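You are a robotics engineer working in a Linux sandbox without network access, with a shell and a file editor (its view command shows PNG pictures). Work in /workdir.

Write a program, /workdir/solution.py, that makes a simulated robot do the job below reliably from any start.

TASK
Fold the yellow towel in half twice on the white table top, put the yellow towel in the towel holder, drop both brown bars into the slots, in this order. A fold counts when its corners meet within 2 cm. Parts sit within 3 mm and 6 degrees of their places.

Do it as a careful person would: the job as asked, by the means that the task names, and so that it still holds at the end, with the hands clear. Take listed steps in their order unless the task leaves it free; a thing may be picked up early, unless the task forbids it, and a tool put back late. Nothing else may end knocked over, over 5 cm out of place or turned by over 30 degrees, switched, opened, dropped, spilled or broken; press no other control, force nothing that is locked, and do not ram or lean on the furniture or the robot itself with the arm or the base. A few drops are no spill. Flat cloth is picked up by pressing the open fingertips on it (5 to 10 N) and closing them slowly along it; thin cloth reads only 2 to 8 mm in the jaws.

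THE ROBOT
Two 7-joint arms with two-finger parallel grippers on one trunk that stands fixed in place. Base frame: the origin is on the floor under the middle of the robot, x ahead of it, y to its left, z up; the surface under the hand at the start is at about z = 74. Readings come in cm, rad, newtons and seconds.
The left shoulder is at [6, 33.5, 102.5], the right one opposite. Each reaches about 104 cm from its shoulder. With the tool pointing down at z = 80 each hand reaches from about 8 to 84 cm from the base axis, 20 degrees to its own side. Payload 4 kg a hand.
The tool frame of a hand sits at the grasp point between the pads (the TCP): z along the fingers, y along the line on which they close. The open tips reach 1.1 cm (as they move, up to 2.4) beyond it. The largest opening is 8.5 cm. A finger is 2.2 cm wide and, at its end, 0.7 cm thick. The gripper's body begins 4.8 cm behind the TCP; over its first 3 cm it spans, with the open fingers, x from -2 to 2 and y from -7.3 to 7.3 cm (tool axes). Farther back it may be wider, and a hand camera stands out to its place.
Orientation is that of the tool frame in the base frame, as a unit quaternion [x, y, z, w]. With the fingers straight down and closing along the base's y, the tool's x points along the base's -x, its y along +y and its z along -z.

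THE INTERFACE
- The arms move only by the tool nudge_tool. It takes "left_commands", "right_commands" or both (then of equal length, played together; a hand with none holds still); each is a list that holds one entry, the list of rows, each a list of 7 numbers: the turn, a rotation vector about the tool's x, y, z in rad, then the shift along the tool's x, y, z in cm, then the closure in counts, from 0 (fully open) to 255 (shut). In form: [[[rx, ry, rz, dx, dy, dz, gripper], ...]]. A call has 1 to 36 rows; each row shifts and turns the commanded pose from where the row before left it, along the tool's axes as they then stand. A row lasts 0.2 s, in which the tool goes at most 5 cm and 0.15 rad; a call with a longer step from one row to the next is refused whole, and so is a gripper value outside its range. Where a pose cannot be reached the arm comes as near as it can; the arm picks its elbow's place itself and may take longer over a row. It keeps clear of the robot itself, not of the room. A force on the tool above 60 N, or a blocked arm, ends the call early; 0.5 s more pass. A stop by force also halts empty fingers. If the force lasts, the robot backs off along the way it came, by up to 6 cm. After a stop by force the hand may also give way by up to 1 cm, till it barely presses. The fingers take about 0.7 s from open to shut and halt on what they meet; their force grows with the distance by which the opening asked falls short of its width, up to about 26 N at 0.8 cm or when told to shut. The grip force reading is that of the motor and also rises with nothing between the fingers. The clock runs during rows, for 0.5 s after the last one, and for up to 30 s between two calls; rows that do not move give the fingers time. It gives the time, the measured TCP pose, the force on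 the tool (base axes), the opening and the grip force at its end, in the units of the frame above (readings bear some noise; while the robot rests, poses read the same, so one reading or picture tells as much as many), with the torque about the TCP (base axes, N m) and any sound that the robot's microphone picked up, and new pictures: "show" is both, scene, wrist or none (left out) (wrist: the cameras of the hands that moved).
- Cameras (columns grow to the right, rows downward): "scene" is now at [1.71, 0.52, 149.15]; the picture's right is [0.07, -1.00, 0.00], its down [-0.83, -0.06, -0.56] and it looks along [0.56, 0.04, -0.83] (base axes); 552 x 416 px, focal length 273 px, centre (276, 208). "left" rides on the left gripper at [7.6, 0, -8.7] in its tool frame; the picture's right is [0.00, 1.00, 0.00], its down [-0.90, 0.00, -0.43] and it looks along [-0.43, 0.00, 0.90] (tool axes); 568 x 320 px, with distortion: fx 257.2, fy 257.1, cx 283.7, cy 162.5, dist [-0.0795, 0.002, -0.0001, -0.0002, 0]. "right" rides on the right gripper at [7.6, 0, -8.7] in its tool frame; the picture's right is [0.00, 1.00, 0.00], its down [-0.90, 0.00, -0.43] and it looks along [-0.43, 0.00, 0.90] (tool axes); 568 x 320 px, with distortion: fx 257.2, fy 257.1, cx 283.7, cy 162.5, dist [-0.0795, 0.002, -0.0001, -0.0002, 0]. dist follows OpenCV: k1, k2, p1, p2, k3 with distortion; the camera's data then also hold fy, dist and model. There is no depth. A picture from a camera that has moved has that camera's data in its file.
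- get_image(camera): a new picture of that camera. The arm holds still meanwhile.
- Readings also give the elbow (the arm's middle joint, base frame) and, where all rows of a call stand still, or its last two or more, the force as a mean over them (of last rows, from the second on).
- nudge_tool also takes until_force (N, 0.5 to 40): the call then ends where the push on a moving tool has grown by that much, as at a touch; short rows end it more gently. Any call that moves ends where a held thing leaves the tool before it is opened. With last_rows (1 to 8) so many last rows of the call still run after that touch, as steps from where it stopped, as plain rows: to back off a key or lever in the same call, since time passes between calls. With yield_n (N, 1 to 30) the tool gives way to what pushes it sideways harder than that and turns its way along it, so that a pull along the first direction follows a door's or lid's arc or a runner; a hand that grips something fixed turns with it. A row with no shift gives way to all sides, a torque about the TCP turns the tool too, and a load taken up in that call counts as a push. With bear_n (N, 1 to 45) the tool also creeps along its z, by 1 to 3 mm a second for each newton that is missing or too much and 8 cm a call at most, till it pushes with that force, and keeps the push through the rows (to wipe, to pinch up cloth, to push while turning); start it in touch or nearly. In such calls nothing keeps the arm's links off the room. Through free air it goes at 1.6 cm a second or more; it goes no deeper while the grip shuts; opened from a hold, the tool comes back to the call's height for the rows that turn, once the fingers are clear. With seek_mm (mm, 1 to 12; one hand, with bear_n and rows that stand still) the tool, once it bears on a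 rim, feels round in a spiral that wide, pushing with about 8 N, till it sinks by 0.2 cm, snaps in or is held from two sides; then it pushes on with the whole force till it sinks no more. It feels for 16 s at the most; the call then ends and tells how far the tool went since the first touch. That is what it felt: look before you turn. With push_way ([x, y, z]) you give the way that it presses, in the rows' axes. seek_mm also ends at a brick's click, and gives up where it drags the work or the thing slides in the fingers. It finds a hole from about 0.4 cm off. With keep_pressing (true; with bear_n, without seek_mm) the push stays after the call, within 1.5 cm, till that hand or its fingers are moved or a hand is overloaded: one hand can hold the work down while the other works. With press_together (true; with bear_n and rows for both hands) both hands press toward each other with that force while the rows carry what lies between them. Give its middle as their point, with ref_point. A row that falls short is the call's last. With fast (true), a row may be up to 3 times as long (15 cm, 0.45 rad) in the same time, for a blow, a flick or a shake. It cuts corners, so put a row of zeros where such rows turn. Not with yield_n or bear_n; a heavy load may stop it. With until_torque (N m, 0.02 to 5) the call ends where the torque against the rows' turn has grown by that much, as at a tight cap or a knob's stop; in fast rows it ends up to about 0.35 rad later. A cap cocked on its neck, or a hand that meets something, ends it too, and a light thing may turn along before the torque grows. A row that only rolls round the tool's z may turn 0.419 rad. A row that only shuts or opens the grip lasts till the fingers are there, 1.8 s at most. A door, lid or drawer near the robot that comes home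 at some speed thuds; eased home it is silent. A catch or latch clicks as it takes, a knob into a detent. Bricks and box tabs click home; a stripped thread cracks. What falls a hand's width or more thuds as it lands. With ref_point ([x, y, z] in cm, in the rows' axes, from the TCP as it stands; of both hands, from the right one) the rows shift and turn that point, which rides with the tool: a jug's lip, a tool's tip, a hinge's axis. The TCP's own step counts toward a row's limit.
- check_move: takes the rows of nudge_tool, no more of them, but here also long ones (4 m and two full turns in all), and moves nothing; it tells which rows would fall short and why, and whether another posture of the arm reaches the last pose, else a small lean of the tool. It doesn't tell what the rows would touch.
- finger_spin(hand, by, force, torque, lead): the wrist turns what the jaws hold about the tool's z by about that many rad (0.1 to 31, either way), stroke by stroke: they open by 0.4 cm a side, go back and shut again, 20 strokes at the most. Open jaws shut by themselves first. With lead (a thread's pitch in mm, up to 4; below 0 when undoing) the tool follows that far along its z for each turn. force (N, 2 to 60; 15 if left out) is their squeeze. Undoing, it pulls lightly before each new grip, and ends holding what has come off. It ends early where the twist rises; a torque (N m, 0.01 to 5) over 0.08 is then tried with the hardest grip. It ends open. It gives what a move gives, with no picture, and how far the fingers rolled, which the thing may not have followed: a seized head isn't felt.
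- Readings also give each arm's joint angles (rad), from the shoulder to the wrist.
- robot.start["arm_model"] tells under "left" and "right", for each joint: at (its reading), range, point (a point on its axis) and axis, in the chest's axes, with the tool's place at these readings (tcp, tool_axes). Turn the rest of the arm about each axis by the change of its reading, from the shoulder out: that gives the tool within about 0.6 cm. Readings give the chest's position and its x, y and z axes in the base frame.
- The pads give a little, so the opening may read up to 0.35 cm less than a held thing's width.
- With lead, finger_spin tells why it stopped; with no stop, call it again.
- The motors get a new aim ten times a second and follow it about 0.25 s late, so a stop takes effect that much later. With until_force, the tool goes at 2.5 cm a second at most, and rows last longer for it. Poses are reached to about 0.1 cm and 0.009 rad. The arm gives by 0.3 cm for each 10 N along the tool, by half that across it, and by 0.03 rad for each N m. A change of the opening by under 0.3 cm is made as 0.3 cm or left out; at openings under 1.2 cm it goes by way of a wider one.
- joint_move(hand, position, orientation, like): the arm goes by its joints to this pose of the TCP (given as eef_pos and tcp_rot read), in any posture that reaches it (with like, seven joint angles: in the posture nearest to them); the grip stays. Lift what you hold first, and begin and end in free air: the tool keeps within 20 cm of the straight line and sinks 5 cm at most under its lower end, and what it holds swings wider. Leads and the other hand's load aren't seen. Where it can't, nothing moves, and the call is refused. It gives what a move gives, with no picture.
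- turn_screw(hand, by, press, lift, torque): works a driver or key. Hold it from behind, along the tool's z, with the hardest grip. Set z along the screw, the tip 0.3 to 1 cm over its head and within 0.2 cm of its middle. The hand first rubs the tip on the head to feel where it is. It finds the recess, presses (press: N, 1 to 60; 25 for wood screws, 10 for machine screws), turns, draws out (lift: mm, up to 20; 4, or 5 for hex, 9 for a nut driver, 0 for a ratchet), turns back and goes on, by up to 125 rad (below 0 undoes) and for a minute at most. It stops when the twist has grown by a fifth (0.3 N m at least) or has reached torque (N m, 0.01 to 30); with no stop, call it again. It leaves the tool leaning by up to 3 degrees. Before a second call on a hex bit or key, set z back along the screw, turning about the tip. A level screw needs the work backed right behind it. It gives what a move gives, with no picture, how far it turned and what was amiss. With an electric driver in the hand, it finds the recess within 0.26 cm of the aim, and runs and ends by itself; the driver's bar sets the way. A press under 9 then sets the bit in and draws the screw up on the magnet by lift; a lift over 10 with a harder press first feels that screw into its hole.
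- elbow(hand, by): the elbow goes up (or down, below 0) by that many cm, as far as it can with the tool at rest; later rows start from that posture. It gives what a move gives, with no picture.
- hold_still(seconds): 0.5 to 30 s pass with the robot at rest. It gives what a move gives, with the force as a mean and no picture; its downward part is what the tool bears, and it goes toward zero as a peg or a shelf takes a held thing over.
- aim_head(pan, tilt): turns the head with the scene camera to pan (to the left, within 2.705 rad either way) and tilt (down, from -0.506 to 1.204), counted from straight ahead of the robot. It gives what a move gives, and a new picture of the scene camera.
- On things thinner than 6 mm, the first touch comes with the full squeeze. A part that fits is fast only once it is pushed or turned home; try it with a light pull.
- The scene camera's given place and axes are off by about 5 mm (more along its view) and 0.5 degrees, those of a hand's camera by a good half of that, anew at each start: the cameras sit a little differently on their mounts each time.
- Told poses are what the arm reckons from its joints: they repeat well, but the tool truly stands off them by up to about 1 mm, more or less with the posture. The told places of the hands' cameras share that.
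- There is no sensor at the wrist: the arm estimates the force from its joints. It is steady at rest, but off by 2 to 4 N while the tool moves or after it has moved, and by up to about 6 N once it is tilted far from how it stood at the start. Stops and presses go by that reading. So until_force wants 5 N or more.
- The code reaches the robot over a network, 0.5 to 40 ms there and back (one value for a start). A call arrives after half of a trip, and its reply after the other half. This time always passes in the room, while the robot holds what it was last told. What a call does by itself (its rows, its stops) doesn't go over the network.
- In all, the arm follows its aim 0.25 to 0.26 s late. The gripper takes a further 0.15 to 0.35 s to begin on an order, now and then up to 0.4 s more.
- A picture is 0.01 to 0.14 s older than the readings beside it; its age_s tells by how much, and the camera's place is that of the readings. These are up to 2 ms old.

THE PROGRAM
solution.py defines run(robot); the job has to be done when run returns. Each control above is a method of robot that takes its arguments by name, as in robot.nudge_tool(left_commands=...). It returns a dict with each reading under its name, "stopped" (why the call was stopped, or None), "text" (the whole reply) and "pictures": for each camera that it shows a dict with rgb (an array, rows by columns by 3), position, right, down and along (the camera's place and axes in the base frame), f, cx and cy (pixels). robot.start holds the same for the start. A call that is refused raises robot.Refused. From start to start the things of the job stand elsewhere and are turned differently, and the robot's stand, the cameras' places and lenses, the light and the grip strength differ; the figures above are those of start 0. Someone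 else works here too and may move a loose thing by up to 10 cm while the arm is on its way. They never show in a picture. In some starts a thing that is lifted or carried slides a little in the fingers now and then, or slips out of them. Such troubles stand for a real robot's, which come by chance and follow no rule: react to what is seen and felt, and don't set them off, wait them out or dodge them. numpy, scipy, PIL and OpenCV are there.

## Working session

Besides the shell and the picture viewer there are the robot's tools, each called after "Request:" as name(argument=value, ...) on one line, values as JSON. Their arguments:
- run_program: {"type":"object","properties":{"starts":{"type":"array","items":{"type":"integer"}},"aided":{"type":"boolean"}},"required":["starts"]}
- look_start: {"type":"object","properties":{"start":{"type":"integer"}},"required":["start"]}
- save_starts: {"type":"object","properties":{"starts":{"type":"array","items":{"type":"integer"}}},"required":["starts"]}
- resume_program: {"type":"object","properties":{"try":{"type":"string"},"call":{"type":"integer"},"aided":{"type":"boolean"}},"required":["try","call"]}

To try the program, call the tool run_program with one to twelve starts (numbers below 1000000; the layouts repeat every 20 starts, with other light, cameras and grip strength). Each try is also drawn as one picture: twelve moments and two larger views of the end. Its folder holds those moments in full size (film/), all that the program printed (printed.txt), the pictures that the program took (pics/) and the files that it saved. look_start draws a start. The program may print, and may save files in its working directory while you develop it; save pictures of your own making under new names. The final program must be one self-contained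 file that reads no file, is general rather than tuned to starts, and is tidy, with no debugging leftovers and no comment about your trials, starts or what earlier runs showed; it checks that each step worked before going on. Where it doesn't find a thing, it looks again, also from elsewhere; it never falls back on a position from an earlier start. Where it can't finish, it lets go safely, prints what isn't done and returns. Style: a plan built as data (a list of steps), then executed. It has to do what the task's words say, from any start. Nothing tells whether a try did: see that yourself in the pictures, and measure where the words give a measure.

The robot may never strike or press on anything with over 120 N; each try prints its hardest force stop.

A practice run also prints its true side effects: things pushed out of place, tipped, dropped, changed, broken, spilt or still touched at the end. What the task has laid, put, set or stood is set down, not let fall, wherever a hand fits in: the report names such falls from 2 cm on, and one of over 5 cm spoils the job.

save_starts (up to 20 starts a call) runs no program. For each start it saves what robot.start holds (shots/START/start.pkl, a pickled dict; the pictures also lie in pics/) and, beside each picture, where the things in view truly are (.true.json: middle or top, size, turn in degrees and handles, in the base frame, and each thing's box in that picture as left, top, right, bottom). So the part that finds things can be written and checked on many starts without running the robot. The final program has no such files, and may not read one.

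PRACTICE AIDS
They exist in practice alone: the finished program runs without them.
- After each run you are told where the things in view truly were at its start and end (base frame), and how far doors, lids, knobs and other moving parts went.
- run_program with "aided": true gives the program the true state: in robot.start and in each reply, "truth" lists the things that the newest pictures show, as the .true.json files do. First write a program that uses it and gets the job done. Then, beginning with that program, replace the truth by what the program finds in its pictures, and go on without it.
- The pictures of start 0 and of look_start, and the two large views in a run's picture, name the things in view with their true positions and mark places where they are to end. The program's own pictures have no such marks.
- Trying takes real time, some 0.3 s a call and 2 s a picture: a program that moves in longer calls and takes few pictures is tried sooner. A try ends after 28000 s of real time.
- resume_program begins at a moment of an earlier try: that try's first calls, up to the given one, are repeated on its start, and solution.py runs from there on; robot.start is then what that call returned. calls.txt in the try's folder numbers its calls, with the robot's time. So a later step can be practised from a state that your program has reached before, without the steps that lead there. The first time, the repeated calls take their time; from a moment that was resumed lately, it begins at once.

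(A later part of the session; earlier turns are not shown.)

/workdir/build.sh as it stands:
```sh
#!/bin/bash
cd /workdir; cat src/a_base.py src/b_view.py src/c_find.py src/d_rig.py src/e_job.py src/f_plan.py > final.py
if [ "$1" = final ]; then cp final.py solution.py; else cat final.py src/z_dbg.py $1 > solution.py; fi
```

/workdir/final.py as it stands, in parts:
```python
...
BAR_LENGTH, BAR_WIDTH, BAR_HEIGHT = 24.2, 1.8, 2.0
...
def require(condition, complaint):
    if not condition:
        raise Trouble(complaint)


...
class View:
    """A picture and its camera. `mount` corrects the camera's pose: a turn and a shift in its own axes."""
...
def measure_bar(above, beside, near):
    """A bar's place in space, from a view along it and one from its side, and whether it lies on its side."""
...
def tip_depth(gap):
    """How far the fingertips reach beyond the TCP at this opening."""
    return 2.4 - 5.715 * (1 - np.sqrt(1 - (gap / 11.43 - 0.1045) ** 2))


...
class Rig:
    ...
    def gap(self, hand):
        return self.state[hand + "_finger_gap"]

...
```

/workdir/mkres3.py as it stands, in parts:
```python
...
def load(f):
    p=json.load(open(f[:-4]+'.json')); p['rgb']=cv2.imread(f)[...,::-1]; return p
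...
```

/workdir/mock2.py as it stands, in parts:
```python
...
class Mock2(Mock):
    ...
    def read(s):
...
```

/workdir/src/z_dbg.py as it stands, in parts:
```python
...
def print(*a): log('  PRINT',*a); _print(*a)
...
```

View /workdir/runs/141_start302/film.png

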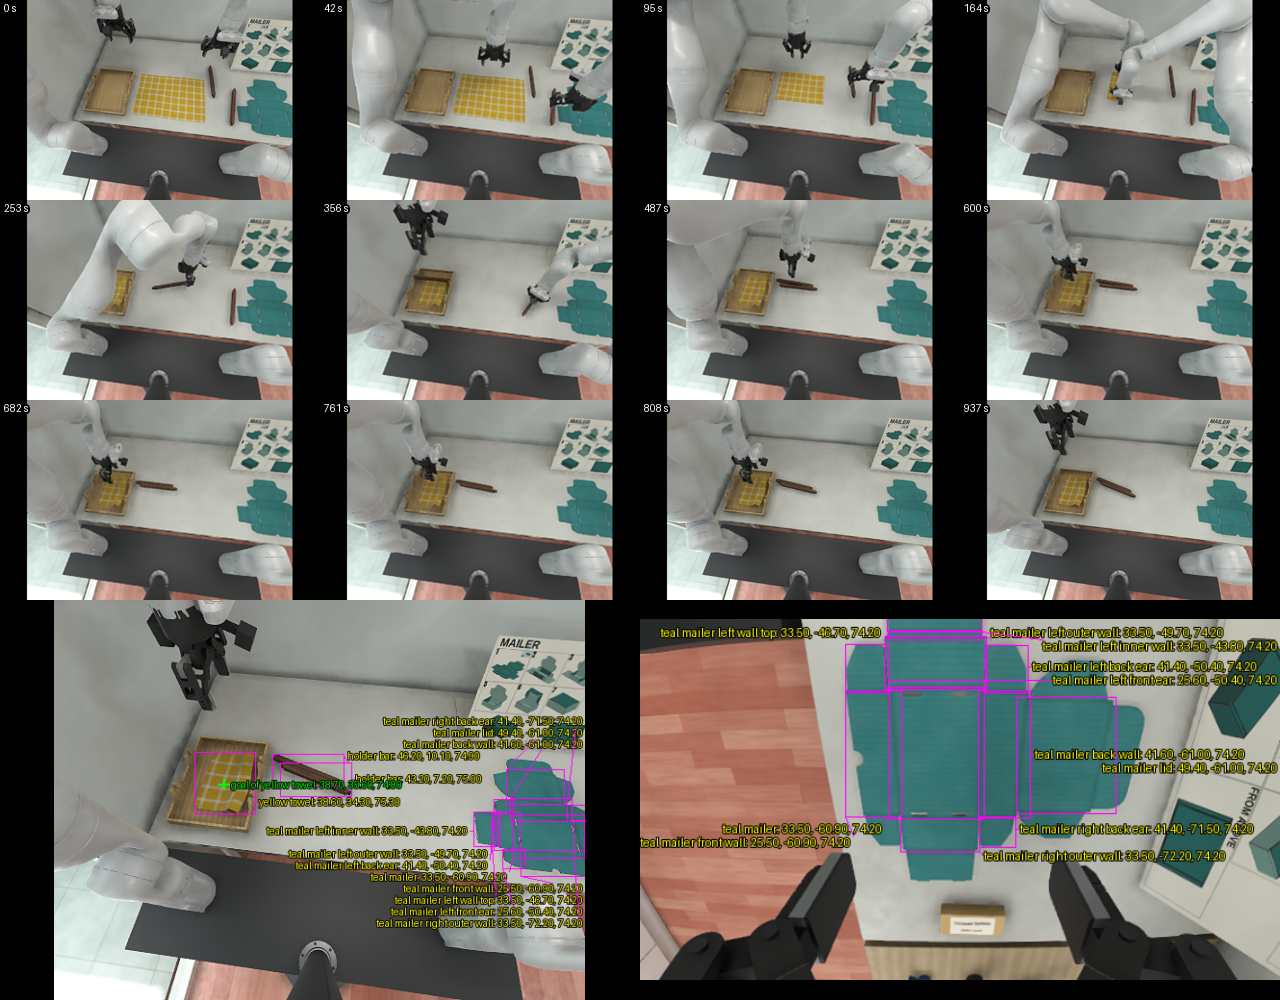

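```bash
cd /workdir && head -c 600 runs/141_start302/calls.txt; echo; wc -l runs/141_start302/calls.txt; ls runs/141_start302 runs/141_start302/pics | head -150 | tr '\n' ' '; cat mont.py; cat src/c_find.py | sed -n 130,225p
```

```text
1 3.9 s joint_move
2 4.9 s hold_still
3 5.0 s get_image
4 9.7 s joint_move
5 10.8 s hold_still
6 10.8 s get_image
7 13.1 s nudge_tool
8 14.1 s hold_still
9 14.1 s get_image
10 16.3 s nudge_tool
11 17.3 s hold_still
12 17.3 s get_image
13 20.3 s nudge_tool
14 21.3 s hold_still
15 21.4 s get_image
16 24.1 s nudge_tool
17 25.1 s hold_still
18 25.1 s get_image
19 26.4 s hold_still
20 26.5 s get_image
21 34.4 s joint_move
22 41.8 s joint_move
23 42.8 s hold_still
24 42.8 s get_image
25 44.3 s joint_move
26 45.4 s joint_move
27 46.4 s hold_still
28 46.5 s get_image
29 48.9 s nudge_tool
30 50.0 s hol
654 runs/141_start302/calls.txt
runs/141_start302: calls.txt film film.png pics printed.txt solution.py  runs/141_start302/pics: 000_left.json 000_left.png 000_right.json 000_right.png 000_scene.json 000_scene.png 003_scene.json 003_scene.png 007_left.json 007_left.png 010_left.json 010_left.png 014_left.json 014_left.png 018_left.json 018_left.png 021_left.json 021_left.png 024_scene.json 024_scene.png 030_left.json 030_left.png 034_left.json 034_left.png 038_left.json 038_left.png 060_left.json 060_left.png 065_left.json 065_left.png 068_left.json 068_left.png 090_left.json 090_left.png 094_left.json 094_left.png 098_left.json 098_left.png 110_left.json 110_left.png 122_left.json 122_left.png 124_scene.json 124_scene.png 129_right.json 129_right.png 132_right.json 132_right.png 145_left.json 145_left.png 147_scene.json 147_scene.png 154_left.json 154_left.png 157_left.json 157_left.png 167_left.json 167_left.png 170_left.json 170_left.png 181_left.json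 181_left.png 185_left.json 185_left.png 188_left.json 188_left.png 191_scene.json 191_scene.png 196_right.json 196_right.png 199_right.json 199_right.png 211_left.json 211_left.png 215_left.json 215_left.png 218_left.json 218_left.png 221_scene.json 221_scene.png 227_right.json 227_right.png 230_right.json 230_right.png 248_left.json 248_left.png 251_left.json 251_left.png 264_left.json 264_left.png 268_left.json 268_left.png 271_left.json 271_left.png 274_left.json 274_left.png 277_left.json 277_left.png 282_left.json 282_left.png 285_left.json 285_left.png 302_left.json 302_left.png 306_left.json 306_left.png 309_left.json 309_left.png 312_left.json 312_left.png 321_left.json 321_left.png 323_scene.json 323_scene.png 328_left.json 328_left.png 331_left.json 331_left.png 334_left.json 334_left.png 337_left.json 337_left.png 340_left.json 340_left.png 343_left.json 343_left.png 353_left.json 353_left.png 355_scene.json 355_scene.png 360_left.json 360_left.png 363_left.json 363_left.png 366_left.json 366_left.png 369_left.json 369_left.png 372_left.json 372_left.png 375_left.json import sys,cv2,numpy as np
out=sys.argv[1]; cols=int(sys.argv[2]); sc=float(sys.argv[3]); fs=sys.argv[4:]
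ims=[]
for f in fs:
    im=cv2.imread(f); im=cv2.resize(im,None,fx=sc,fy=sc,interpolation=cv2.INTER_CUBIC if sc>1 else cv2.INTER_AREA)
    cv2.putText(im,f.split('/')[-1],(3,14),0,0.5,(0,0,255),1); ims.append(im)
h=max(i.shape[0] for i in ims); w=max(i.shape[1] for i in ims)
rows=(len(ims)+cols-1)//cols
M=np.zeros((rows*h,cols*w,3),np.uint8)
for k,i in enumerate(ims): M[k//cols*h:k//cols*h+i.shape[0],k%cols*w:k%cols*w+i.shape[1]]=i
cv2.imwrite(out,M)
    """
    normals = np.array([wall.normal for wall in WALLS])
    distances = np.array([wall.distance for wall in WALLS])

    def unpack(p):
        return Place(at(p, TABLE), p[2]), (p[3:] if calibrate else views[0].mount)

    def gaps(p):
        place, mount = unpack(p)
        points = np.vstack([v.remounted(mount).on_plane(m[:, :2], m[:, 2]) for v, m in zip(views, marks)])
        return ((points - place.middle) @ turn(Z * place.angle) * normals[walls]).sum(1) - distances[walls]

    prior = fitted = np.r_[guess.middle[:2], guess.angle, np.zeros(6 if calibrate else 0)]
    play = np.r_[3, 3, 0.3, MOUNT_PLAY][:len(prior)]
    for reach in (1.4, 0.6, 0.6):
        place, mount = unpack(fitted)
        marks = [wall_marks(v.remounted(mount), place, reach) for v in views]
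        walls = np.concatenate([m[:, 3] for m in marks]).astype(int)
        for loss, scale in (("soft_l1", reach / 4), ("cauchy", reach / 8)):
            fitted = least_squares(lambda p: np.r_[gaps(p), 0.05 * (p - prior) / play], fitted,
                                   x_scale=play, loss=loss, f_scale=scale).x
    place, mount = unpack(fitted)
    agree = abs(gaps(fitted)) < (0.15 if mount.any() else 0.8)
    sound = all(agree[pair].sum() >= max(12, 0.7 * pair.sum()) for pair in (walls < 2, walls >= 2))
    return (place if sound else None), mount


def measure_holder(view, was):
    """The holder's exact place at or near where it was, or None."""
    place = fit_holder([view], was)[0] if view.mount.any() else None
    if place is None and (guess := spot_holder(view, was.middle, 14)):
        place, _ = fit_holder([view], guess)
    return place


# ---------------------------------------------------------------- finding the bars

SILHOUETTE_HEIGHT = 0.78 * BAR_HEIGHT       # the lit top shows better than the shaded sides


def bar_mask(rgb):
    """1 on dark brown; less on the paler brown of a glare, which things lit by the red floor share; else 0."""
    red, yellow, light = hues(rgb)
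    dark, pale = (red < 0.35) & (light < -0.55), (red < 0.26) & (light < -0.15)
    return np.select([dark, pale], [1.0, 0.35]) * ((red > 0.1) & (red > 0.9 * yellow))


def spot_bars(view, near, radius):
    """The rough places of the bars that lie about at the height of `near`, the clearest first."""
    step = 0.4
    points = grid(near + Z * BAR_HEIGHT / 2, radius + 14, step)
    rgb = view.colours(points)
    red, yellow, _ = hues(rgb)
    floor = cv2.morphologyEx(np.uint8((red > 0.25) & (red > 1.5 * yellow)), cv2.MORPH_OPEN, disc(3 / step))
    mask = np.float32(np.select([np.isnan(red), floor > 0], [0.3, 0.0], bar_mask(rgb)))
    places, angles = [], np.radians(np.arange(-90, 90, 3))
    for _ in range(2):
        score, place = best_box(mask, points, (BAR_LENGTH - 0.7, BAR_WIDTH + 0.6), 1.6, angles)
        if score < 0.4:
            break
        places.append(Place(at(place.middle, near[2]), place.angle))
        local = abs((points - place.middle) @ turn(Z * place.angle))
        mask[(local[..., 0] < BAR_LENGTH / 2 + 4) & (local[..., 1] < 2)] = 0
    return places


def bar_shadow(view, near):
    """The silhouette of the bar nearest to a point, cast on a level plane: its two ends, the one nearer to the
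    camera first, and its width at that end."""
    step = 0.06
    guess = min(spot_bars(view, near, 12), key=lambda g: apart(g.middle, near), default=None)
    require(guess, "the bar is not where it was seen")
    middle, along = guess.middle + Z * BAR_HEIGHT / 2, way(guess.angle)
    points = grid(middle, 18, step)
    brown = np.uint8(bar_mask(view.colours(points)) > 0)
    points = points[cv2.morphologyEx(brown, cv2.MORPH_OPEN, disc(0.2 / step)) > 0]
    for band in (2.2, 1.7, 1.7):
        own = points[abs((points - middle) @ np.cross(Z, along)) < band]
        require(len(own) * step ** 2 > 10, "the bar is hidden")
        middle, along = own.mean(0), np.linalg.eigh(np.cov(own.T))[1][:, -1]
    along *= np.sign((view.eye - middle) @ along)
    runs = (own - middle) @ along
    first, last = np.percentile(runs, [99.9, 0.1])
    return middle + np.outer([first, last], along), (abs(runs - first + 0.65) < 0.3).sum() * step ** 2 / 0.6


def measure_bar(above, beside, near):
    """A bar's place in space, from a view along it and one from its side, and whether it lies on its side."""
    (ends, tenon_width), (line, _) = bar_shadow(above, near), bar_shadow(beside, near)
    normal = np.cross(*(line - beside.eye))
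    rays = ends - above.eye
    scales = (beside.eye - above.eye) @ normal / (rays @ normal)
    near_end, far_end = above.eye + rays * scales[:, None]
    along = unit(far_end - near_end)
    middle = near_end + along * BAR_LENGTH / 2 - Z * SILHOUETTE_HEIGHT
    return Place(middle, heading(along), np.arcsin(along[2])), tenon_width * scales[0] > 1.4
```

```bash
cd /workdir/runs/141_start302/pics && python3 ../../../mont.py /workdir/v/a.png 4 0.56 248_left.png 251_left.png 264_left.png 268_left.png 271_left.png 274_left.png 277_left.png 282_left.png 285_left.png 302_left.png 306_left.png 309_left.png 312_left.png 321_left.png 328_left.png 331_left.png 334_left.png 337_left.png 340_left.png 343_left.png; ls | grep png | tail -75 | tr '\n' ' '
```

```text
385_left.png 387_scene.png 392_left.png 395_left.png 398_left.png 401_left.png 404_left.png 407_left.png 410_left.png 413_left.png 418_left.png 422_left.png 431_left.png 433_scene.png 438_left.png 441_left.png 444_left.png 447_left.png 452_left.png 455_left.png 465_left.png 467_scene.png 472_left.png 475_left.png 478_left.png 481_left.png 484_left.png 487_left.png 490_left.png 493_left.png 498_left.png 501_left.png 511_left.png 513_scene.png 518_left.png 521_left.png 524_left.png 527_left.png 530_left.png 533_left.png 544_left.png 546_scene.png 551_left.png 554_left.png 565_left.png 567_scene.png 572_left.png 575_left.png 578_left.png 581_left.png 592_left.png 594_scene.png 599_left.png 602_left.png 605_left.png 608_left.png 619_left.png 621_scene.png 626_left.png 629_left.png 632_left.png 635_left.png 645_left.png 648_scene.png 653_left.png 656_left.png 659_left.png 662_left.png 672_left.png 674_scene.png 679_left.png 682_left.png 685_left.png 688_left.png 698_left.png 
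```

View /workdir/v/a.png

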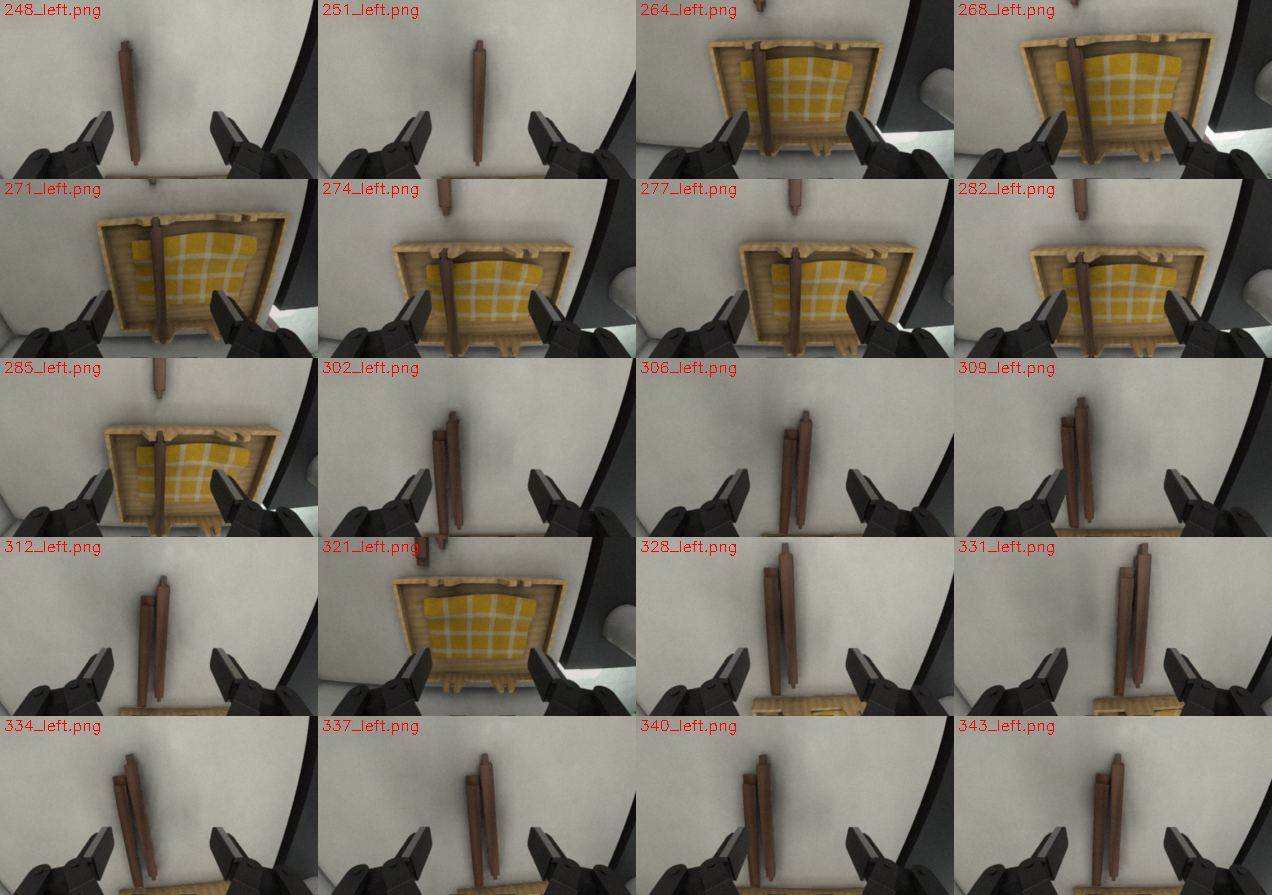

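```bash
cd /workdir/runs/141_start302/pics && python3 ../../../mont.py /workdir/v/a.png 4 0.56 385_left.png 387_scene.png 392_left.png 395_left.png 410_left.png 413_left.png 418_left.png 422_left.png 513_scene.png 518_left.png 521_left.png 524_left.png 527_left.png 530_left.png 533_left.png 544_left.png; cd /workdir; cat src/b_view.py; sed -n 1,128p src/c_find.py
```

```text
# ---------------------------------------------------------------- pictures

MOUNT_PLAY = np.array([0.005] * 3 + [0.3] * 3)


class View:
    """A picture and its camera. `mount` corrects the camera's pose: a turn and a shift in its own axes."""

    def __init__(self, picture, mount=np.zeros(6)):
        self.picture, self.mount = picture, mount
        axes = np.column_stack([picture[k] for k in ("right", "down", "along")])
        self.axes = axes @ turn(mount[:3])
        self.eye = np.array(picture["position"]) + axes @ mount[3:]
        self.focal = np.array([picture["f"], picture.get("fy", picture["f"])])
        self.centre = np.array([picture["cx"], picture["cy"]])
        self.dist = np.array(picture.get("dist", np.zeros(5)), float)

    def remounted(self, mount):
        view = View(self.picture, mount)
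        view.balanced = self.balanced
        return view

    def bend(self, flat):
        r2 = np.minimum((flat ** 2).sum(-1, keepdims=True), 3.0)
        return 1 + self.dist[0] * r2 + self.dist[1] * r2 ** 2

    def pixels(self, points):
        local = (points - self.eye) @ self.axes
        flat = local[..., :2] / np.maximum(local[..., 2:], 1e-3)
        return flat * self.bend(flat) * self.focal + self.centre

    def on_plane(self, pixels, z):
        flat = bent = (pixels - self.centre) / self.focal
        for _ in range(12):
            flat = bent / self.bend(flat)
        rays = flat @ self.axes[:, :2].T + self.axes[:, 2]
        return self.eye + rays * ((z - self.eye[2]) / rays[..., 2])[..., None]

    @cached_property
    def balanced(self):
        """The picture in units of the table's white, with NaN on the black fingers."""
        rgb = np.asarray(self.picture["rgb"], np.float32) + 4
        soft = cv2.blur(rgb, (7, 7))
        red, yellow, light = hues(soft)
        grey = (abs(red) < 0.15) & (abs(red + yellow) < 0.22) & (soft.max(-1) < 250)
        grey &= light > np.percentile(light, 75) - 0.6
        white = np.median(soft[grey], 0) if grey.sum() > 200 else np.full(3, np.percentile(soft, 90))
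        red, _, light = hues(soft / white)
        black = cv2.morphologyEx(np.uint8((light < -1.2) & (red < 0.1)), cv2.MORPH_OPEN, disc(3))
        return np.where(cv2.dilate(black, disc(9))[..., None], np.nan, rgb / white).astype(np.float32)

    def colours(self, points):
        uv = self.pixels(points).astype(np.float32)
        return cv2.remap(self.balanced, uv[..., 0], uv[..., 1], cv2.INTER_LINEAR, borderValue=(np.nan,) * 3)


def hues(rgb):
    """Redness, yellowness and lightness; the first two hardly change in a shadow."""
    r, g, b = np.moveaxis(np.log(rgb), -1, 0)
    return r - g, g - b, g


def disc(radius):
    return cv2.getStructuringElement(cv2.MORPH_ELLIPSE, (2 * int(radius) + 1,) * 2)


def grid(middle, half, step):
    ticks = np.arange(-half, half, step)
    return middle + ticks[:, None, None] * X + ticks[None, :, None] * Y


def cloth_mask(rgb, step):
    """The towel's yellow checks, with the pale stripes between them filled in."""
    red, yellow, _ = hues(rgb)
    checks = cv2.morphologyEx(np.uint8((yellow > 0.55) & (yellow > 2 * red)), cv2.MORPH_OPEN, disc(0.25 / step))
    return cv2.morphologyEx(checks, cv2.MORPH_CLOSE, np.ones((int(2.4 / step) | 1,) * 2, np.uint8))


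# ---------------------------------------------------------------- finding the towel

def cloth_patch(view, near, radius):
    """The points of the largest patch of yellow cloth, or None."""
    step = 0.3
    points = grid(near, radius, step)
    count, labels, stats, _ = cv2.connectedComponentsWithStats(cloth_mask(view.colours(points), step))
    if count < 2 or stats[1:, cv2.CC_STAT_AREA].max() * step ** 2 < 100:
        return None
    return points[labels == 1 + stats[1:, cv2.CC_STAT_AREA].argmax()]


def spot_towel(view):
    """The towel's rough middle, or None."""
    patch = cloth_patch(view, at((60, 0), TABLE), 60)
    return None if patch is None else patch.mean(0)


def hem_points(view, patch, normal):
    """Where the cloth gives way to the table along one side of a patch."""
    step, along = 0.04, np.cross(Z, normal)
    stations = np.arange((patch @ along).min() + 1, (patch @ along).max() - 1, 0.15)
    across = (patch @ normal).max() + np.arange(-5, 2.4, step)
    points = at((0, 0), patch[0, 2]) + stations[:, None, None] * along + across[:, None] * normal
    _, yellow, light = hues(gaussian_filter(view.colours(points), (1.5, 3, 0), truncate=2))
    drop = -np.gradient(yellow, step, axis=1)
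    peaks = (drop > 0.17) & (drop == maximum_filter1d(np.nan_to_num(drop), 13)) & (yellow > 0.08)
    peaks[:, -15:] = False
    rows, outermost = np.arange(len(stations)), len(across) - 16 - peaks[:, -16::-1].argmax(1)
    beyond = rows, outermost + 14
    on_table = (yellow[beyond] < 0.2) & (light[beyond] > np.nanmedian(light) - 0.45)
    return points[rows, outermost][peaks.any(1) & on_table]


def towel_corners(view, near, z):
    """The corners of the towel's outline (far left, near left, near right, far right), or None."""
    patch = cloth_patch(view, at(near, z), 38)
    if patch is None:
        return None
    angle = (np.radians(cv2.minAreaRect(np.float32(patch[:, :2]))[2]) + np.pi / 4) % QUARTER - np.pi / 4
    lines = []
    for side in range(4):
        hem = hem_points(view, patch, way(angle + side * QUARTER))
        if len(hem) < 25:
            return None
        dx, dy, x, y = cv2.fitLine(np.float32(hem[:, :2]), cv2.DIST_L1, 0, 0.001, 0.001).ravel()
        lines.append([dy, -dx, dx * y - dy * x])
    corners = np.cross(lines, np.roll(lines, -1, 0))
    return np.array([at(c[:2] / c[2], TABLE) for c in corners])


def side_lengths(corners):
    """Lengths of the left, near, right and far sides."""
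    return np.linalg.norm(corners - np.roll(corners, -1, 0), axis=1)


def cloth_areas(view, corners, margin):
    """The areas of yellow cloth that show within and beyond an outline, widened by a margin."""
    step = 0.3
    points = grid(corners.mean(0), 34, step)
    inward = np.cross(Z, np.roll(corners, -1, 0) - corners) / side_lengths(corners)[:, None]
    within = ((points[..., None, :] - corners) * inward).sum(-1).min(-1) > -margin
    cloth = cloth_mask(view.colours(points), step)
    return cloth[within].sum() * step ** 2, cloth[~within].sum() * step ** 2


# ---------------------------------------------------------------- finding the holder

Wall = namedtuple("Wall", "normal distance spans")

WALLS = ([Wall(s * X, HOLDER_SIZE[0] / 2, [(-11.3, 11.3)]) for s in (1, -1)]
         + [Wall(s * Y, HOLDER_SIZE[1] / 2, [(-14.8, -9.5), (-2.0, 2.0), (9.5, 14.8)]) for s in (1, -1)])


def best_box(mask, points, size, margin, angles):
    """The score and the place of the box that best covers a mask and has a clear margin round it."""
    step = points[1, 0, 0] - points[0, 0, 0]
    reach = int((np.hypot(*size) / 2 + margin) / step) + 1
    u, v = np.mgrid[-reach:reach + 1, -reach:reach + 1] * step
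    best = (-np.inf, None)
    for angle in angles:
        c, s, _ = way(angle)
        out = np.maximum(abs(u * c + v * s) - size[0] / 2, abs(v * c - u * s) - size[1] / 2)
        inside, ring = out <= 0, (out > 0) & (out <= margin)
        score = cv2.filter2D(mask, -1, inside / inside.sum() - ring / ring.sum(), borderType=cv2.BORDER_CONSTANT)
        if score.max() > best[0]:
            best = (score.max(), Place(at(points[np.unravel_index(score.argmax(), score.shape)], TABLE), angle))
    return best


def spot_holder(view, near, radius):
    """The holder's rough place, or None."""
    step = 0.5
    points = grid(at(near, HOLDER_RIM - 1), radius + 20, step)
    rgb = view.colours(points)
    red, yellow, _ = hues(rgb)
    wood = (yellow > 0.16) & (red > 0.04) & (red < yellow)
    mask = np.float32(np.select([np.isnan(red), cloth_mask(rgb, step) > 0], [0.4, 0.5], wood))
    score, place = best_box(mask, points, HOLDER_SIZE, 2.0, np.radians(np.arange(-45, 46, 3)))
    return place if score > 0.3 else None


def wall_marks(view, place, reach):
    """Where wood gives way to table near the holder's outline: rows of (column, row, z, wall).

    Each stretch of the outline that is in view gives a mark, be it on a true edge or not.
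    """
    across = np.arange(-reach - 0.3, reach + 0.3, 0.02)
    marks = []
    for index, wall in enumerate(WALLS):
        normal = turn(Z * place.angle) @ wall.normal
        foot = place.middle + normal * wall.distance
        level = foot if (view.eye - foot) @ normal > 0 else at(foot, HOLDER_RIM)
        along = np.concatenate([np.linspace(a, b, int((b - a) / 0.3)) for a, b in wall.spans])
        edge = level + np.outer(along, np.cross(Z, normal))
        rgb = view.colours(edge[:, None] + across[:, None] * normal)
        warmth = rgb[..., 0] - rgb[..., 2]
        drop = np.nan_to_num(-gaussian_filter1d(warmth, 5, axis=1, order=1)[:, 15:-15])
        clear = np.isfinite(warmth).all(1) & (hues(rgb)[1] < 0.6).all(1) & (bar_mask(rgb).mean(1) < 0.4)
        pixels = view.pixels(edge + np.outer(across[15 + drop.argmax(1)], normal))[clear]
        marks.append(np.column_stack([pixels, np.tile([level[2], index], (len(pixels), 1))]))
    return np.vstack(marks)


def fit_holder(views, guess, calibrate=False):
    """Slides and turns the holder till its outline lies on the edges in the views of one camera.
```

View /workdir/v/a.png

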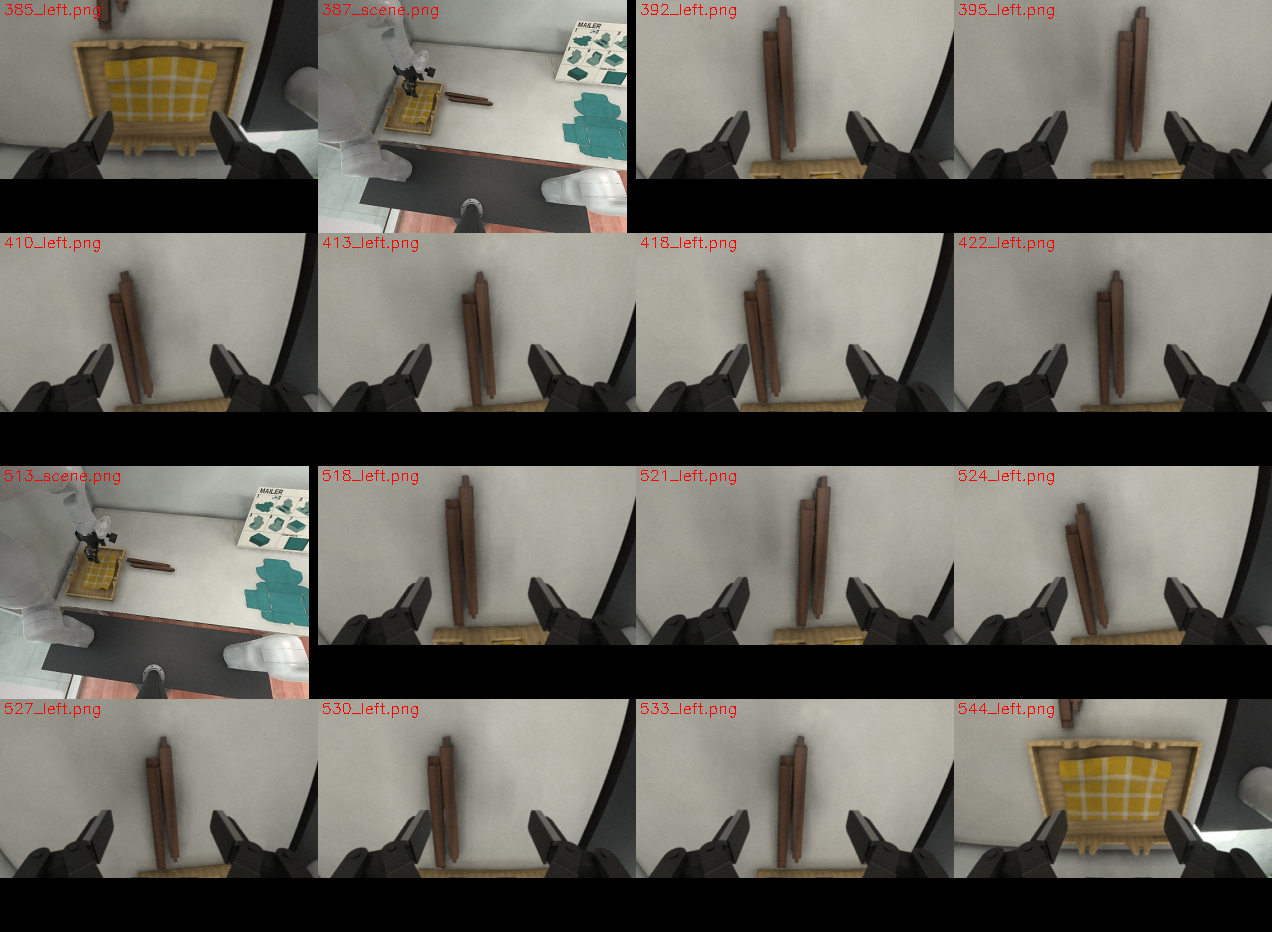

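```bash
cd /workdir; cat > rp.py <<'E'
# replay bar measurements on the hand pictures of a run
import sys,glob,json,numpy as np,cv2,importlib
F=importlib.import_module('final')
def view(p):
    j=json.load(open(p.replace('.png','.json'))); j['rgb']=cv2.imread(p)[...,::-1]; return F.View(j)
if __name__=='__main__':
    d=sys.argv[1]; ps=sorted(glob.glob(d+'/pics/*.png'),key=lambda p:int(p.split('/')[-1].split('_')[0]))
    print(' '.join(p.split('/')[-1][:-4].replace('_left','L').replace('_right','R').replace('_scene','S') for p in ps))
E
python3 rp.py runs/141_start305; python3 rp.py runs/141_start303; cat runs/141_start305/pics/003_scene.json | head -c 400
```

```text
000S 000L 000R 004S 008L 011L 015L 018L 022L 024S 030L 033L 056L 060L 064L 085L 090L 093L 105L 118L 120S 125R 129R 132R 135R 138R 141R 144R 148R 154R 157R 175L 178L 188L 198L 202L 205L 207S 212R 215R 218R 221R 225R 228R 231R 234R 237S 239S 244R 247R 250R 253R 256R 259R 263R 266R 267S 269S 274R 277R 280R 283R 286R 289R 292R 296R 297S 299S 304R 307R 310R 313R 316R 319R 322R 325R 331L 335L 338L 340S 346R 349R 352R 355R 358R 361R 365R 368R 371S 373S 378R 381R 384R 387R 390R 393R 396R 400R 401S 403S 408R 411R 414R 417R 420R 423R 440L 443L 446L 449L 459L 468L 473L 476L 480L 483L
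000S 000L 000R 004S 008L 011L 015L 018L 022L 024S 030L 033L 056L 061L 064L 086L 090L 094L 106L 118L 120S 125R 129R 138L 140S 146R 149R 168L 171L 181L 190L 195L 198L 200S 205R 208R 226L 229L 239L 242L 251L 256L 259L 263L 266Lcat: runs/141_start305/pics/003_scene.json: No such file or directory
```

```bash
cd /workdir/runs/141_start305/pics && python3 ../../../mont.py /workdir/v/a.png 4 0.56 125_right.png 129_right.png 132_right.png 135_right.png 212_right.png 215_right.png 218_right.png 221_right.png 225_right.png 228_right.png 231_right.png 234_right.png ../../141_start303/pics/125_right.png ../../141_start303/pics/129_right.png ../../141_start303/pics/146_right.png ../../141_start303/pics/149_right.png; cd /workdir; python3 - <<'E'
from rp import *
def pr(run,a,b,near,h='right'):
    A,B=view(f'runs/{run}/pics/{a:03d}_{h}.png'),view(f'runs/{run}/pics/{b:03d}_{h}.png')
    try:
        p,r=F.measure_bar(B,A,np.array(near,float)); print(run,a,b,p.middle.round(1),np.degrees([p.angle,p.slope]).round(1),r)
    except F.Trouble as e: print(run,a,b,e)
for a,b in ((125,129),(132,135),(138,141),(144,148),(154,157)): pr('141_start305',a,b,(42.3,-20.3,74))
for a,b in ((212,215),(218,221),(225,228),(231,234),(244,247),(250,253)): pr('141_start305',a,b,(54.1,-27.3,74))
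for a,b in ((125,129),(146,149)): pr('141_start303',a,b,(55.6,-23.9,74))
E
```

```text
141_start305 125 129 [ 42.1 -20.5  74.5] [4.6 0.7] False
141_start305 132 135 [ 37.4 -20.9  74.3] [4.4 0.6] False
141_start305 138 141 [ 42.1 -20.5  74.4] [4.6 0.4] False
141_start305 144 148 [ 37.7 -20.8  74.3] [4.4 0.7] False
141_start305 154 157 [ 42.7 -20.1  74.5] [-175.5    1.3] False
141_start305 212 215 [ 40.2 -20.7  74.5] [4.6 0. ] False
141_start305 218 221 [ 37.4 -20.8  74.1] [4.1 2.3] False
141_start305 225 228 [ 41.9 -20.5  74.5] [4.6 0.5] False
141_start305 231 234 [ 37.4 -20.8  74.2] [4.2 1.9] False
141_start305 244 247 [ 42.  -20.5  74.6] [ 4.6 -0.5] False
141_start305 250 253 [ 37.5 -20.8  74.2] [4.2 2.2] False
141_start303 125 129 [ 55.8 -23.8  74. ] [-1.   0.1] False
141_start303 146 149 [ 62.  -20.2  74. ] [ 1.2 -0. ] False
```

View /workdir/v/a.png

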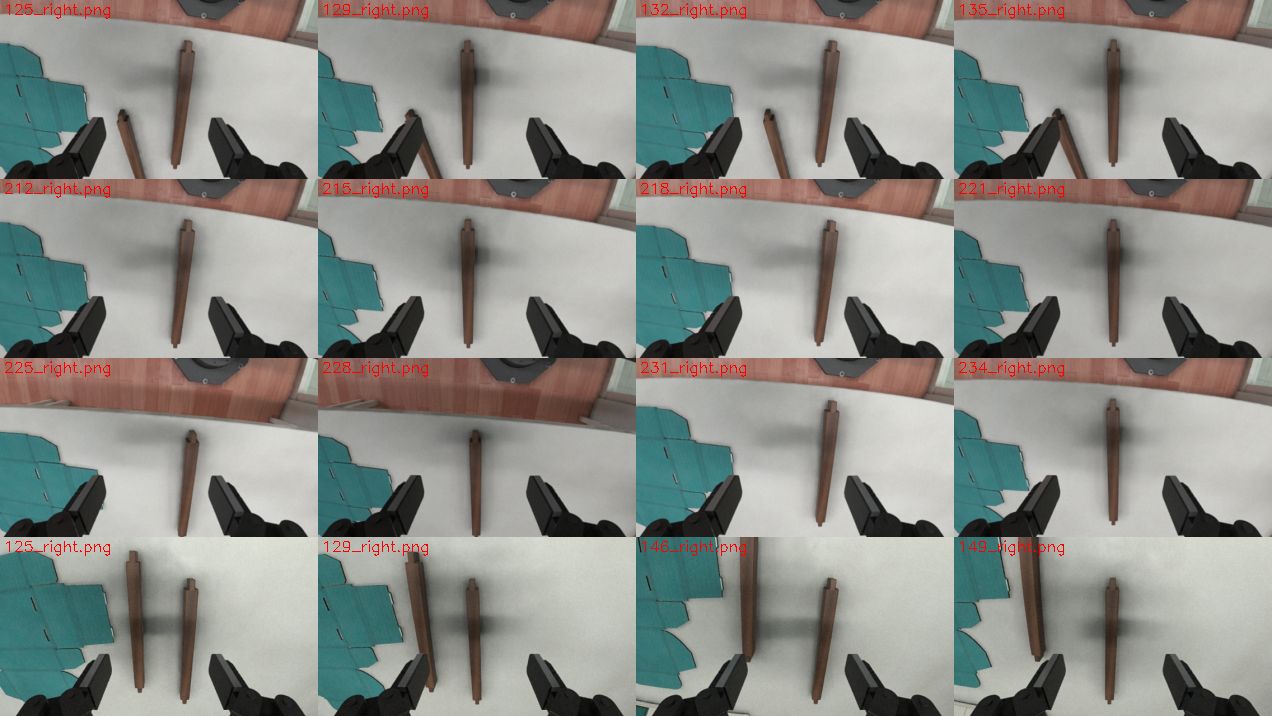

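```bash
cd /workdir; cp final_v4.py old4.py; python3 - <<'E'
s=open('src/c_find.py').read()
old='''    for band in (2.2, 1.7, 1.7):
        own = points[abs((points - middle) @ np.cross(Z, along)) < band]
        require(len(own) * step ** 2 > 10, "the bar is hidden")
'''
new='''    for band in (2.2, 1.7, 1.7):
        own = points[abs((points - middle) @ np.cross(Z, along)) < band]
        own = own[unbroken((own - guess.middle) @ along, BAR_LENGTH / 2, 0.6)]
        require(len(own) * step ** 2 > 10, "the bar is hidden")
'''
assert old in s
s=s.replace(old,new)
old='''def bar_shadow(view, near):'''
new='''def unbroken(runs, half, gap):
    """Which places on a line lie within `half` of its zero, or join on to those with no gap."""
    reach = []
    for outward in (runs, -runs):
        beyond = np.r_[half - gap, np.sort(outward[outward > half - gap]), np.inf]
        reach.append(beyond[np.argmax(np.diff(beyond) > gap)])
    return (runs <= reach[0]) & (-runs <= reach[1])


def bar_shadow(view, near):'''
s=s.replace(old,new)
open('src/c_find.py','w').write(s)
E
./build.sh final; cat > t45.py <<'E'
import sys,glob,json,numpy as np,cv2
import final as F, old4 as O
from multiprocessing import Pool
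def load(p):
    j=json.load(open(p.replace('.png','.json'))); return j
def job(d):
    ps=sorted(glob.glob(d+'/pics/*_left.png')+glob.glob(d+'/pics/*_right.png'),key=lambda p:int(p.split('/')[-1].split('_')[0]))
    js=[load(p) for p in ps]; out=[]
    for i in range(len(ps)-1):
        a,b=js[i],js[i+1]
        if ps[i][-8:]!=ps[i+1][-8:]: continue
        dp=np.array(a['position'])-b['position']
        if not(3.5<np.linalg.norm(dp)<6.5 and abs(abs(dp@b['right'])-np.linalg.norm(dp))<0.4 and np.dot(a['right'],b['right'])>0.999): continue
        axes=np.column_stack([b[k] for k in('right','down','along')])
        T=axes@np.array([[0,1,0],[-0.9,0,-0.43],[-0.43,0,0.9]])
        tcp=np.array(b['position'])-T@[7.6,0,-8.7]; tip=tcp+T[:,2]*F.tip_depth(8.5)
        al=-T[:,0].copy(); al[2]=0; al/=np.linalg.norm(al)
        near=tip+al*6.5-F.Z*11.4
        a['rgb']=cv2.imread(ps[i])[...,::-1]; b['rgb']=cv2.imread(ps[i+1])[...,::-1]
        res=[]
        for M in (O,F):
            try:
                p,r=M.measure_bar(M.View(b),M.View(a),near); res.append(np.r_[p.middle,np.degrees([p.angle,p.slope]),r])
            except M.Trouble as e: res.append(np.full(6,np.nan))
        out.append((ps[i+1],near,*res))
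    return out
if __name__=='__main__':
    ds=[d for d in sorted(glob.glob('runs/*')) if int(d[5:8])>=int(sys.argv[1])]
    n=0
    with Pool(6) as P:
        for out in P.imap(job,ds):
            for p,near,o,f in out:
                n+=1
                if np.isnan(o).all() and np.isnan(f).all(): continue
                if not(abs(o-f)[:3].max()<0.08 and abs(o-f)[3:].max()<0.4): print(p[5:],near.round(1),'old',o.round(1),'new',f.round(1))
    print(n,'pairs')
E
nproc; time python3 t45.py 95 2>&1 | grep -v "141_start305" | tail -40
```

```text
2
109_start213/pics/121_right.png [ 43.6 -30.9  73.9] old [ 44.1 -32.   73.7  -1.6  -1.1   0. ] new [ 44.1 -32.   73.6  -1.5   0.5   0. ]
110_start225/pics/124_right.png [ 42.4 -21.1  73.9] old [ 40.5 -20.3  74.1   4.7   1.6   0. ] new [ 42.5 -20.2  74.2   4.8   0.7   0. ]
110_start225/pics/127_right.png [ 40.9 -25.3  74.1] old [ 37.7 -20.5  74.1   4.7   1.2   1. ] new [ 42.4 -20.2  74.2   4.8   0.6   0. ]
110_start225/pics/130_right.png [ 40.5 -20.4  74. ] old [ 39.1 -20.4  74.    4.6   1.7   0. ] new [ 42.4 -20.1  74.2   4.8   0.7   0. ]
111_start233/pics/121_right.png [ 44.4 -31.8  73.9] old [ 44.2 -32.3  74.1  -1.3  -0.4   0. ] new [ 44.2 -32.3  74.   -1.2   0.4   0. ]
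141_start302/pics/271_left.png [44.8 35.8 78. ] old [44.6 31.1 77.7 90.   0.6  0. ] new [44.6 35.5 77.7 90.   0.1  0. ]
141_start302/pics/277_left.png [44.7 31.2 78.1] old [44.6 30.2 77.5 90.   1.9  0. ] new [44.6 35.2 77.8 90.  -0.1  0. ]
141_start302/pics/282_left.png [39.8 30.4 78.1] old [44.6 28.9 77.4 90.   2.4  0. ] new [44.6 35.2 77.8 90.  -0.1  0. ]
141_start302/pics/285_left.png [44.7 30.5 78.1] old [44.6 29.4 77.6 90.   0.9  0. ] new [44.6 35.2 77.7 89.9 -0.2  0. ]
141_start306/pics/128_right.png [ 44. -26.  74.] old [ 39.5 -25.5  73.7  -6.8   0.8   0. ] new [ 43.8 -26.   73.8  -6.7   0.6   0. ]
141_start306/pics/135_right.png [ 39.6 -25.4  73.7] old [ 38.3 -25.2  73.3  -7.5   3.8   1. ] new [ 43.7 -25.9  73.8  -6.7   0.6   0. ]
525 pairs
real	3m25.747s
user	6m27.669s
sys	0m14.670s
```

```bash
cd /workdir; python3 rp.py runs/141_start304; sed -n 50,112p runs/141_start304/calls.txt | awk '{printf "%s:%s:%s ",$1,$2,substr($4,1,3)}'
```

```text
000S 000L 000R 003S 007L 010L 014L 017L 021L 023S 029L 032L 055L 059L 063L 084L 088L 092L 104L 117L 119S 124R 127R 146L 149L 159L 170L 174L 177L 180S 185R 188R 206L 209L 219L 228L 233L 236L 240L 243L
50:94.8:hol 51:94.8:get 52:96.4:nud 53:98.5:nud 54:106.2:nud 55:107.9:nud 56:110.4:nud 57:114.5:nud 58:115.8:nud 59:117.1:nud 60:120.4:nud 61:122.7:nud 62:124.2:nud 63:126.4:joi 64:127.7:nud 65:129.9:joi 66:131.6:nud 67:132.6:hol 68:132.6:get 69:133.4:joi 70:134.2:joi 71:135.2:hol 72:135.2:get 73:137.9:nud 74:138.9:hol 75:138.9:get 76:141.2:nud 77:143.3:nud 78:151.0:nud 79:152.7:nud 80:155.2:nud 81:159.3:nud 82:160.9:elb 83:165.0:nud 84:166.0:hol 85:166.0:get 86:170.1:nud 87:172.0:nud 88:173.9:nud 89:175.2:nud 90:177.5:nud 91:179.6:nud 92:185.7:joi 93:192.2:joi 94:193.2:hol 95:193.2:get 96:194.3:hol 97:194.3:get 98:197.3:joi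 99:200.2:joi 100:201.3:nud 101:202.3:hol 102:202.3:get 103:203.2:nud 104:204.2:hol 105:204.2:get 106:206.4:nud 107:207.2:nud 108:209.1:nud 109:211.2:nud 110:212.3:nud 111:216.1:nud 112:216.8:nud 
```

```bash
cd /workdir/runs/141_start304/pics && python3 ../../../mont.py /workdir/v/a.png 3 0.75 055_left.png 059_left.png 084_left.png 088_left.png 092_left.png 104_left.png 117_left.png 159_left.png 170_left.png
```

```text
(no output)
```

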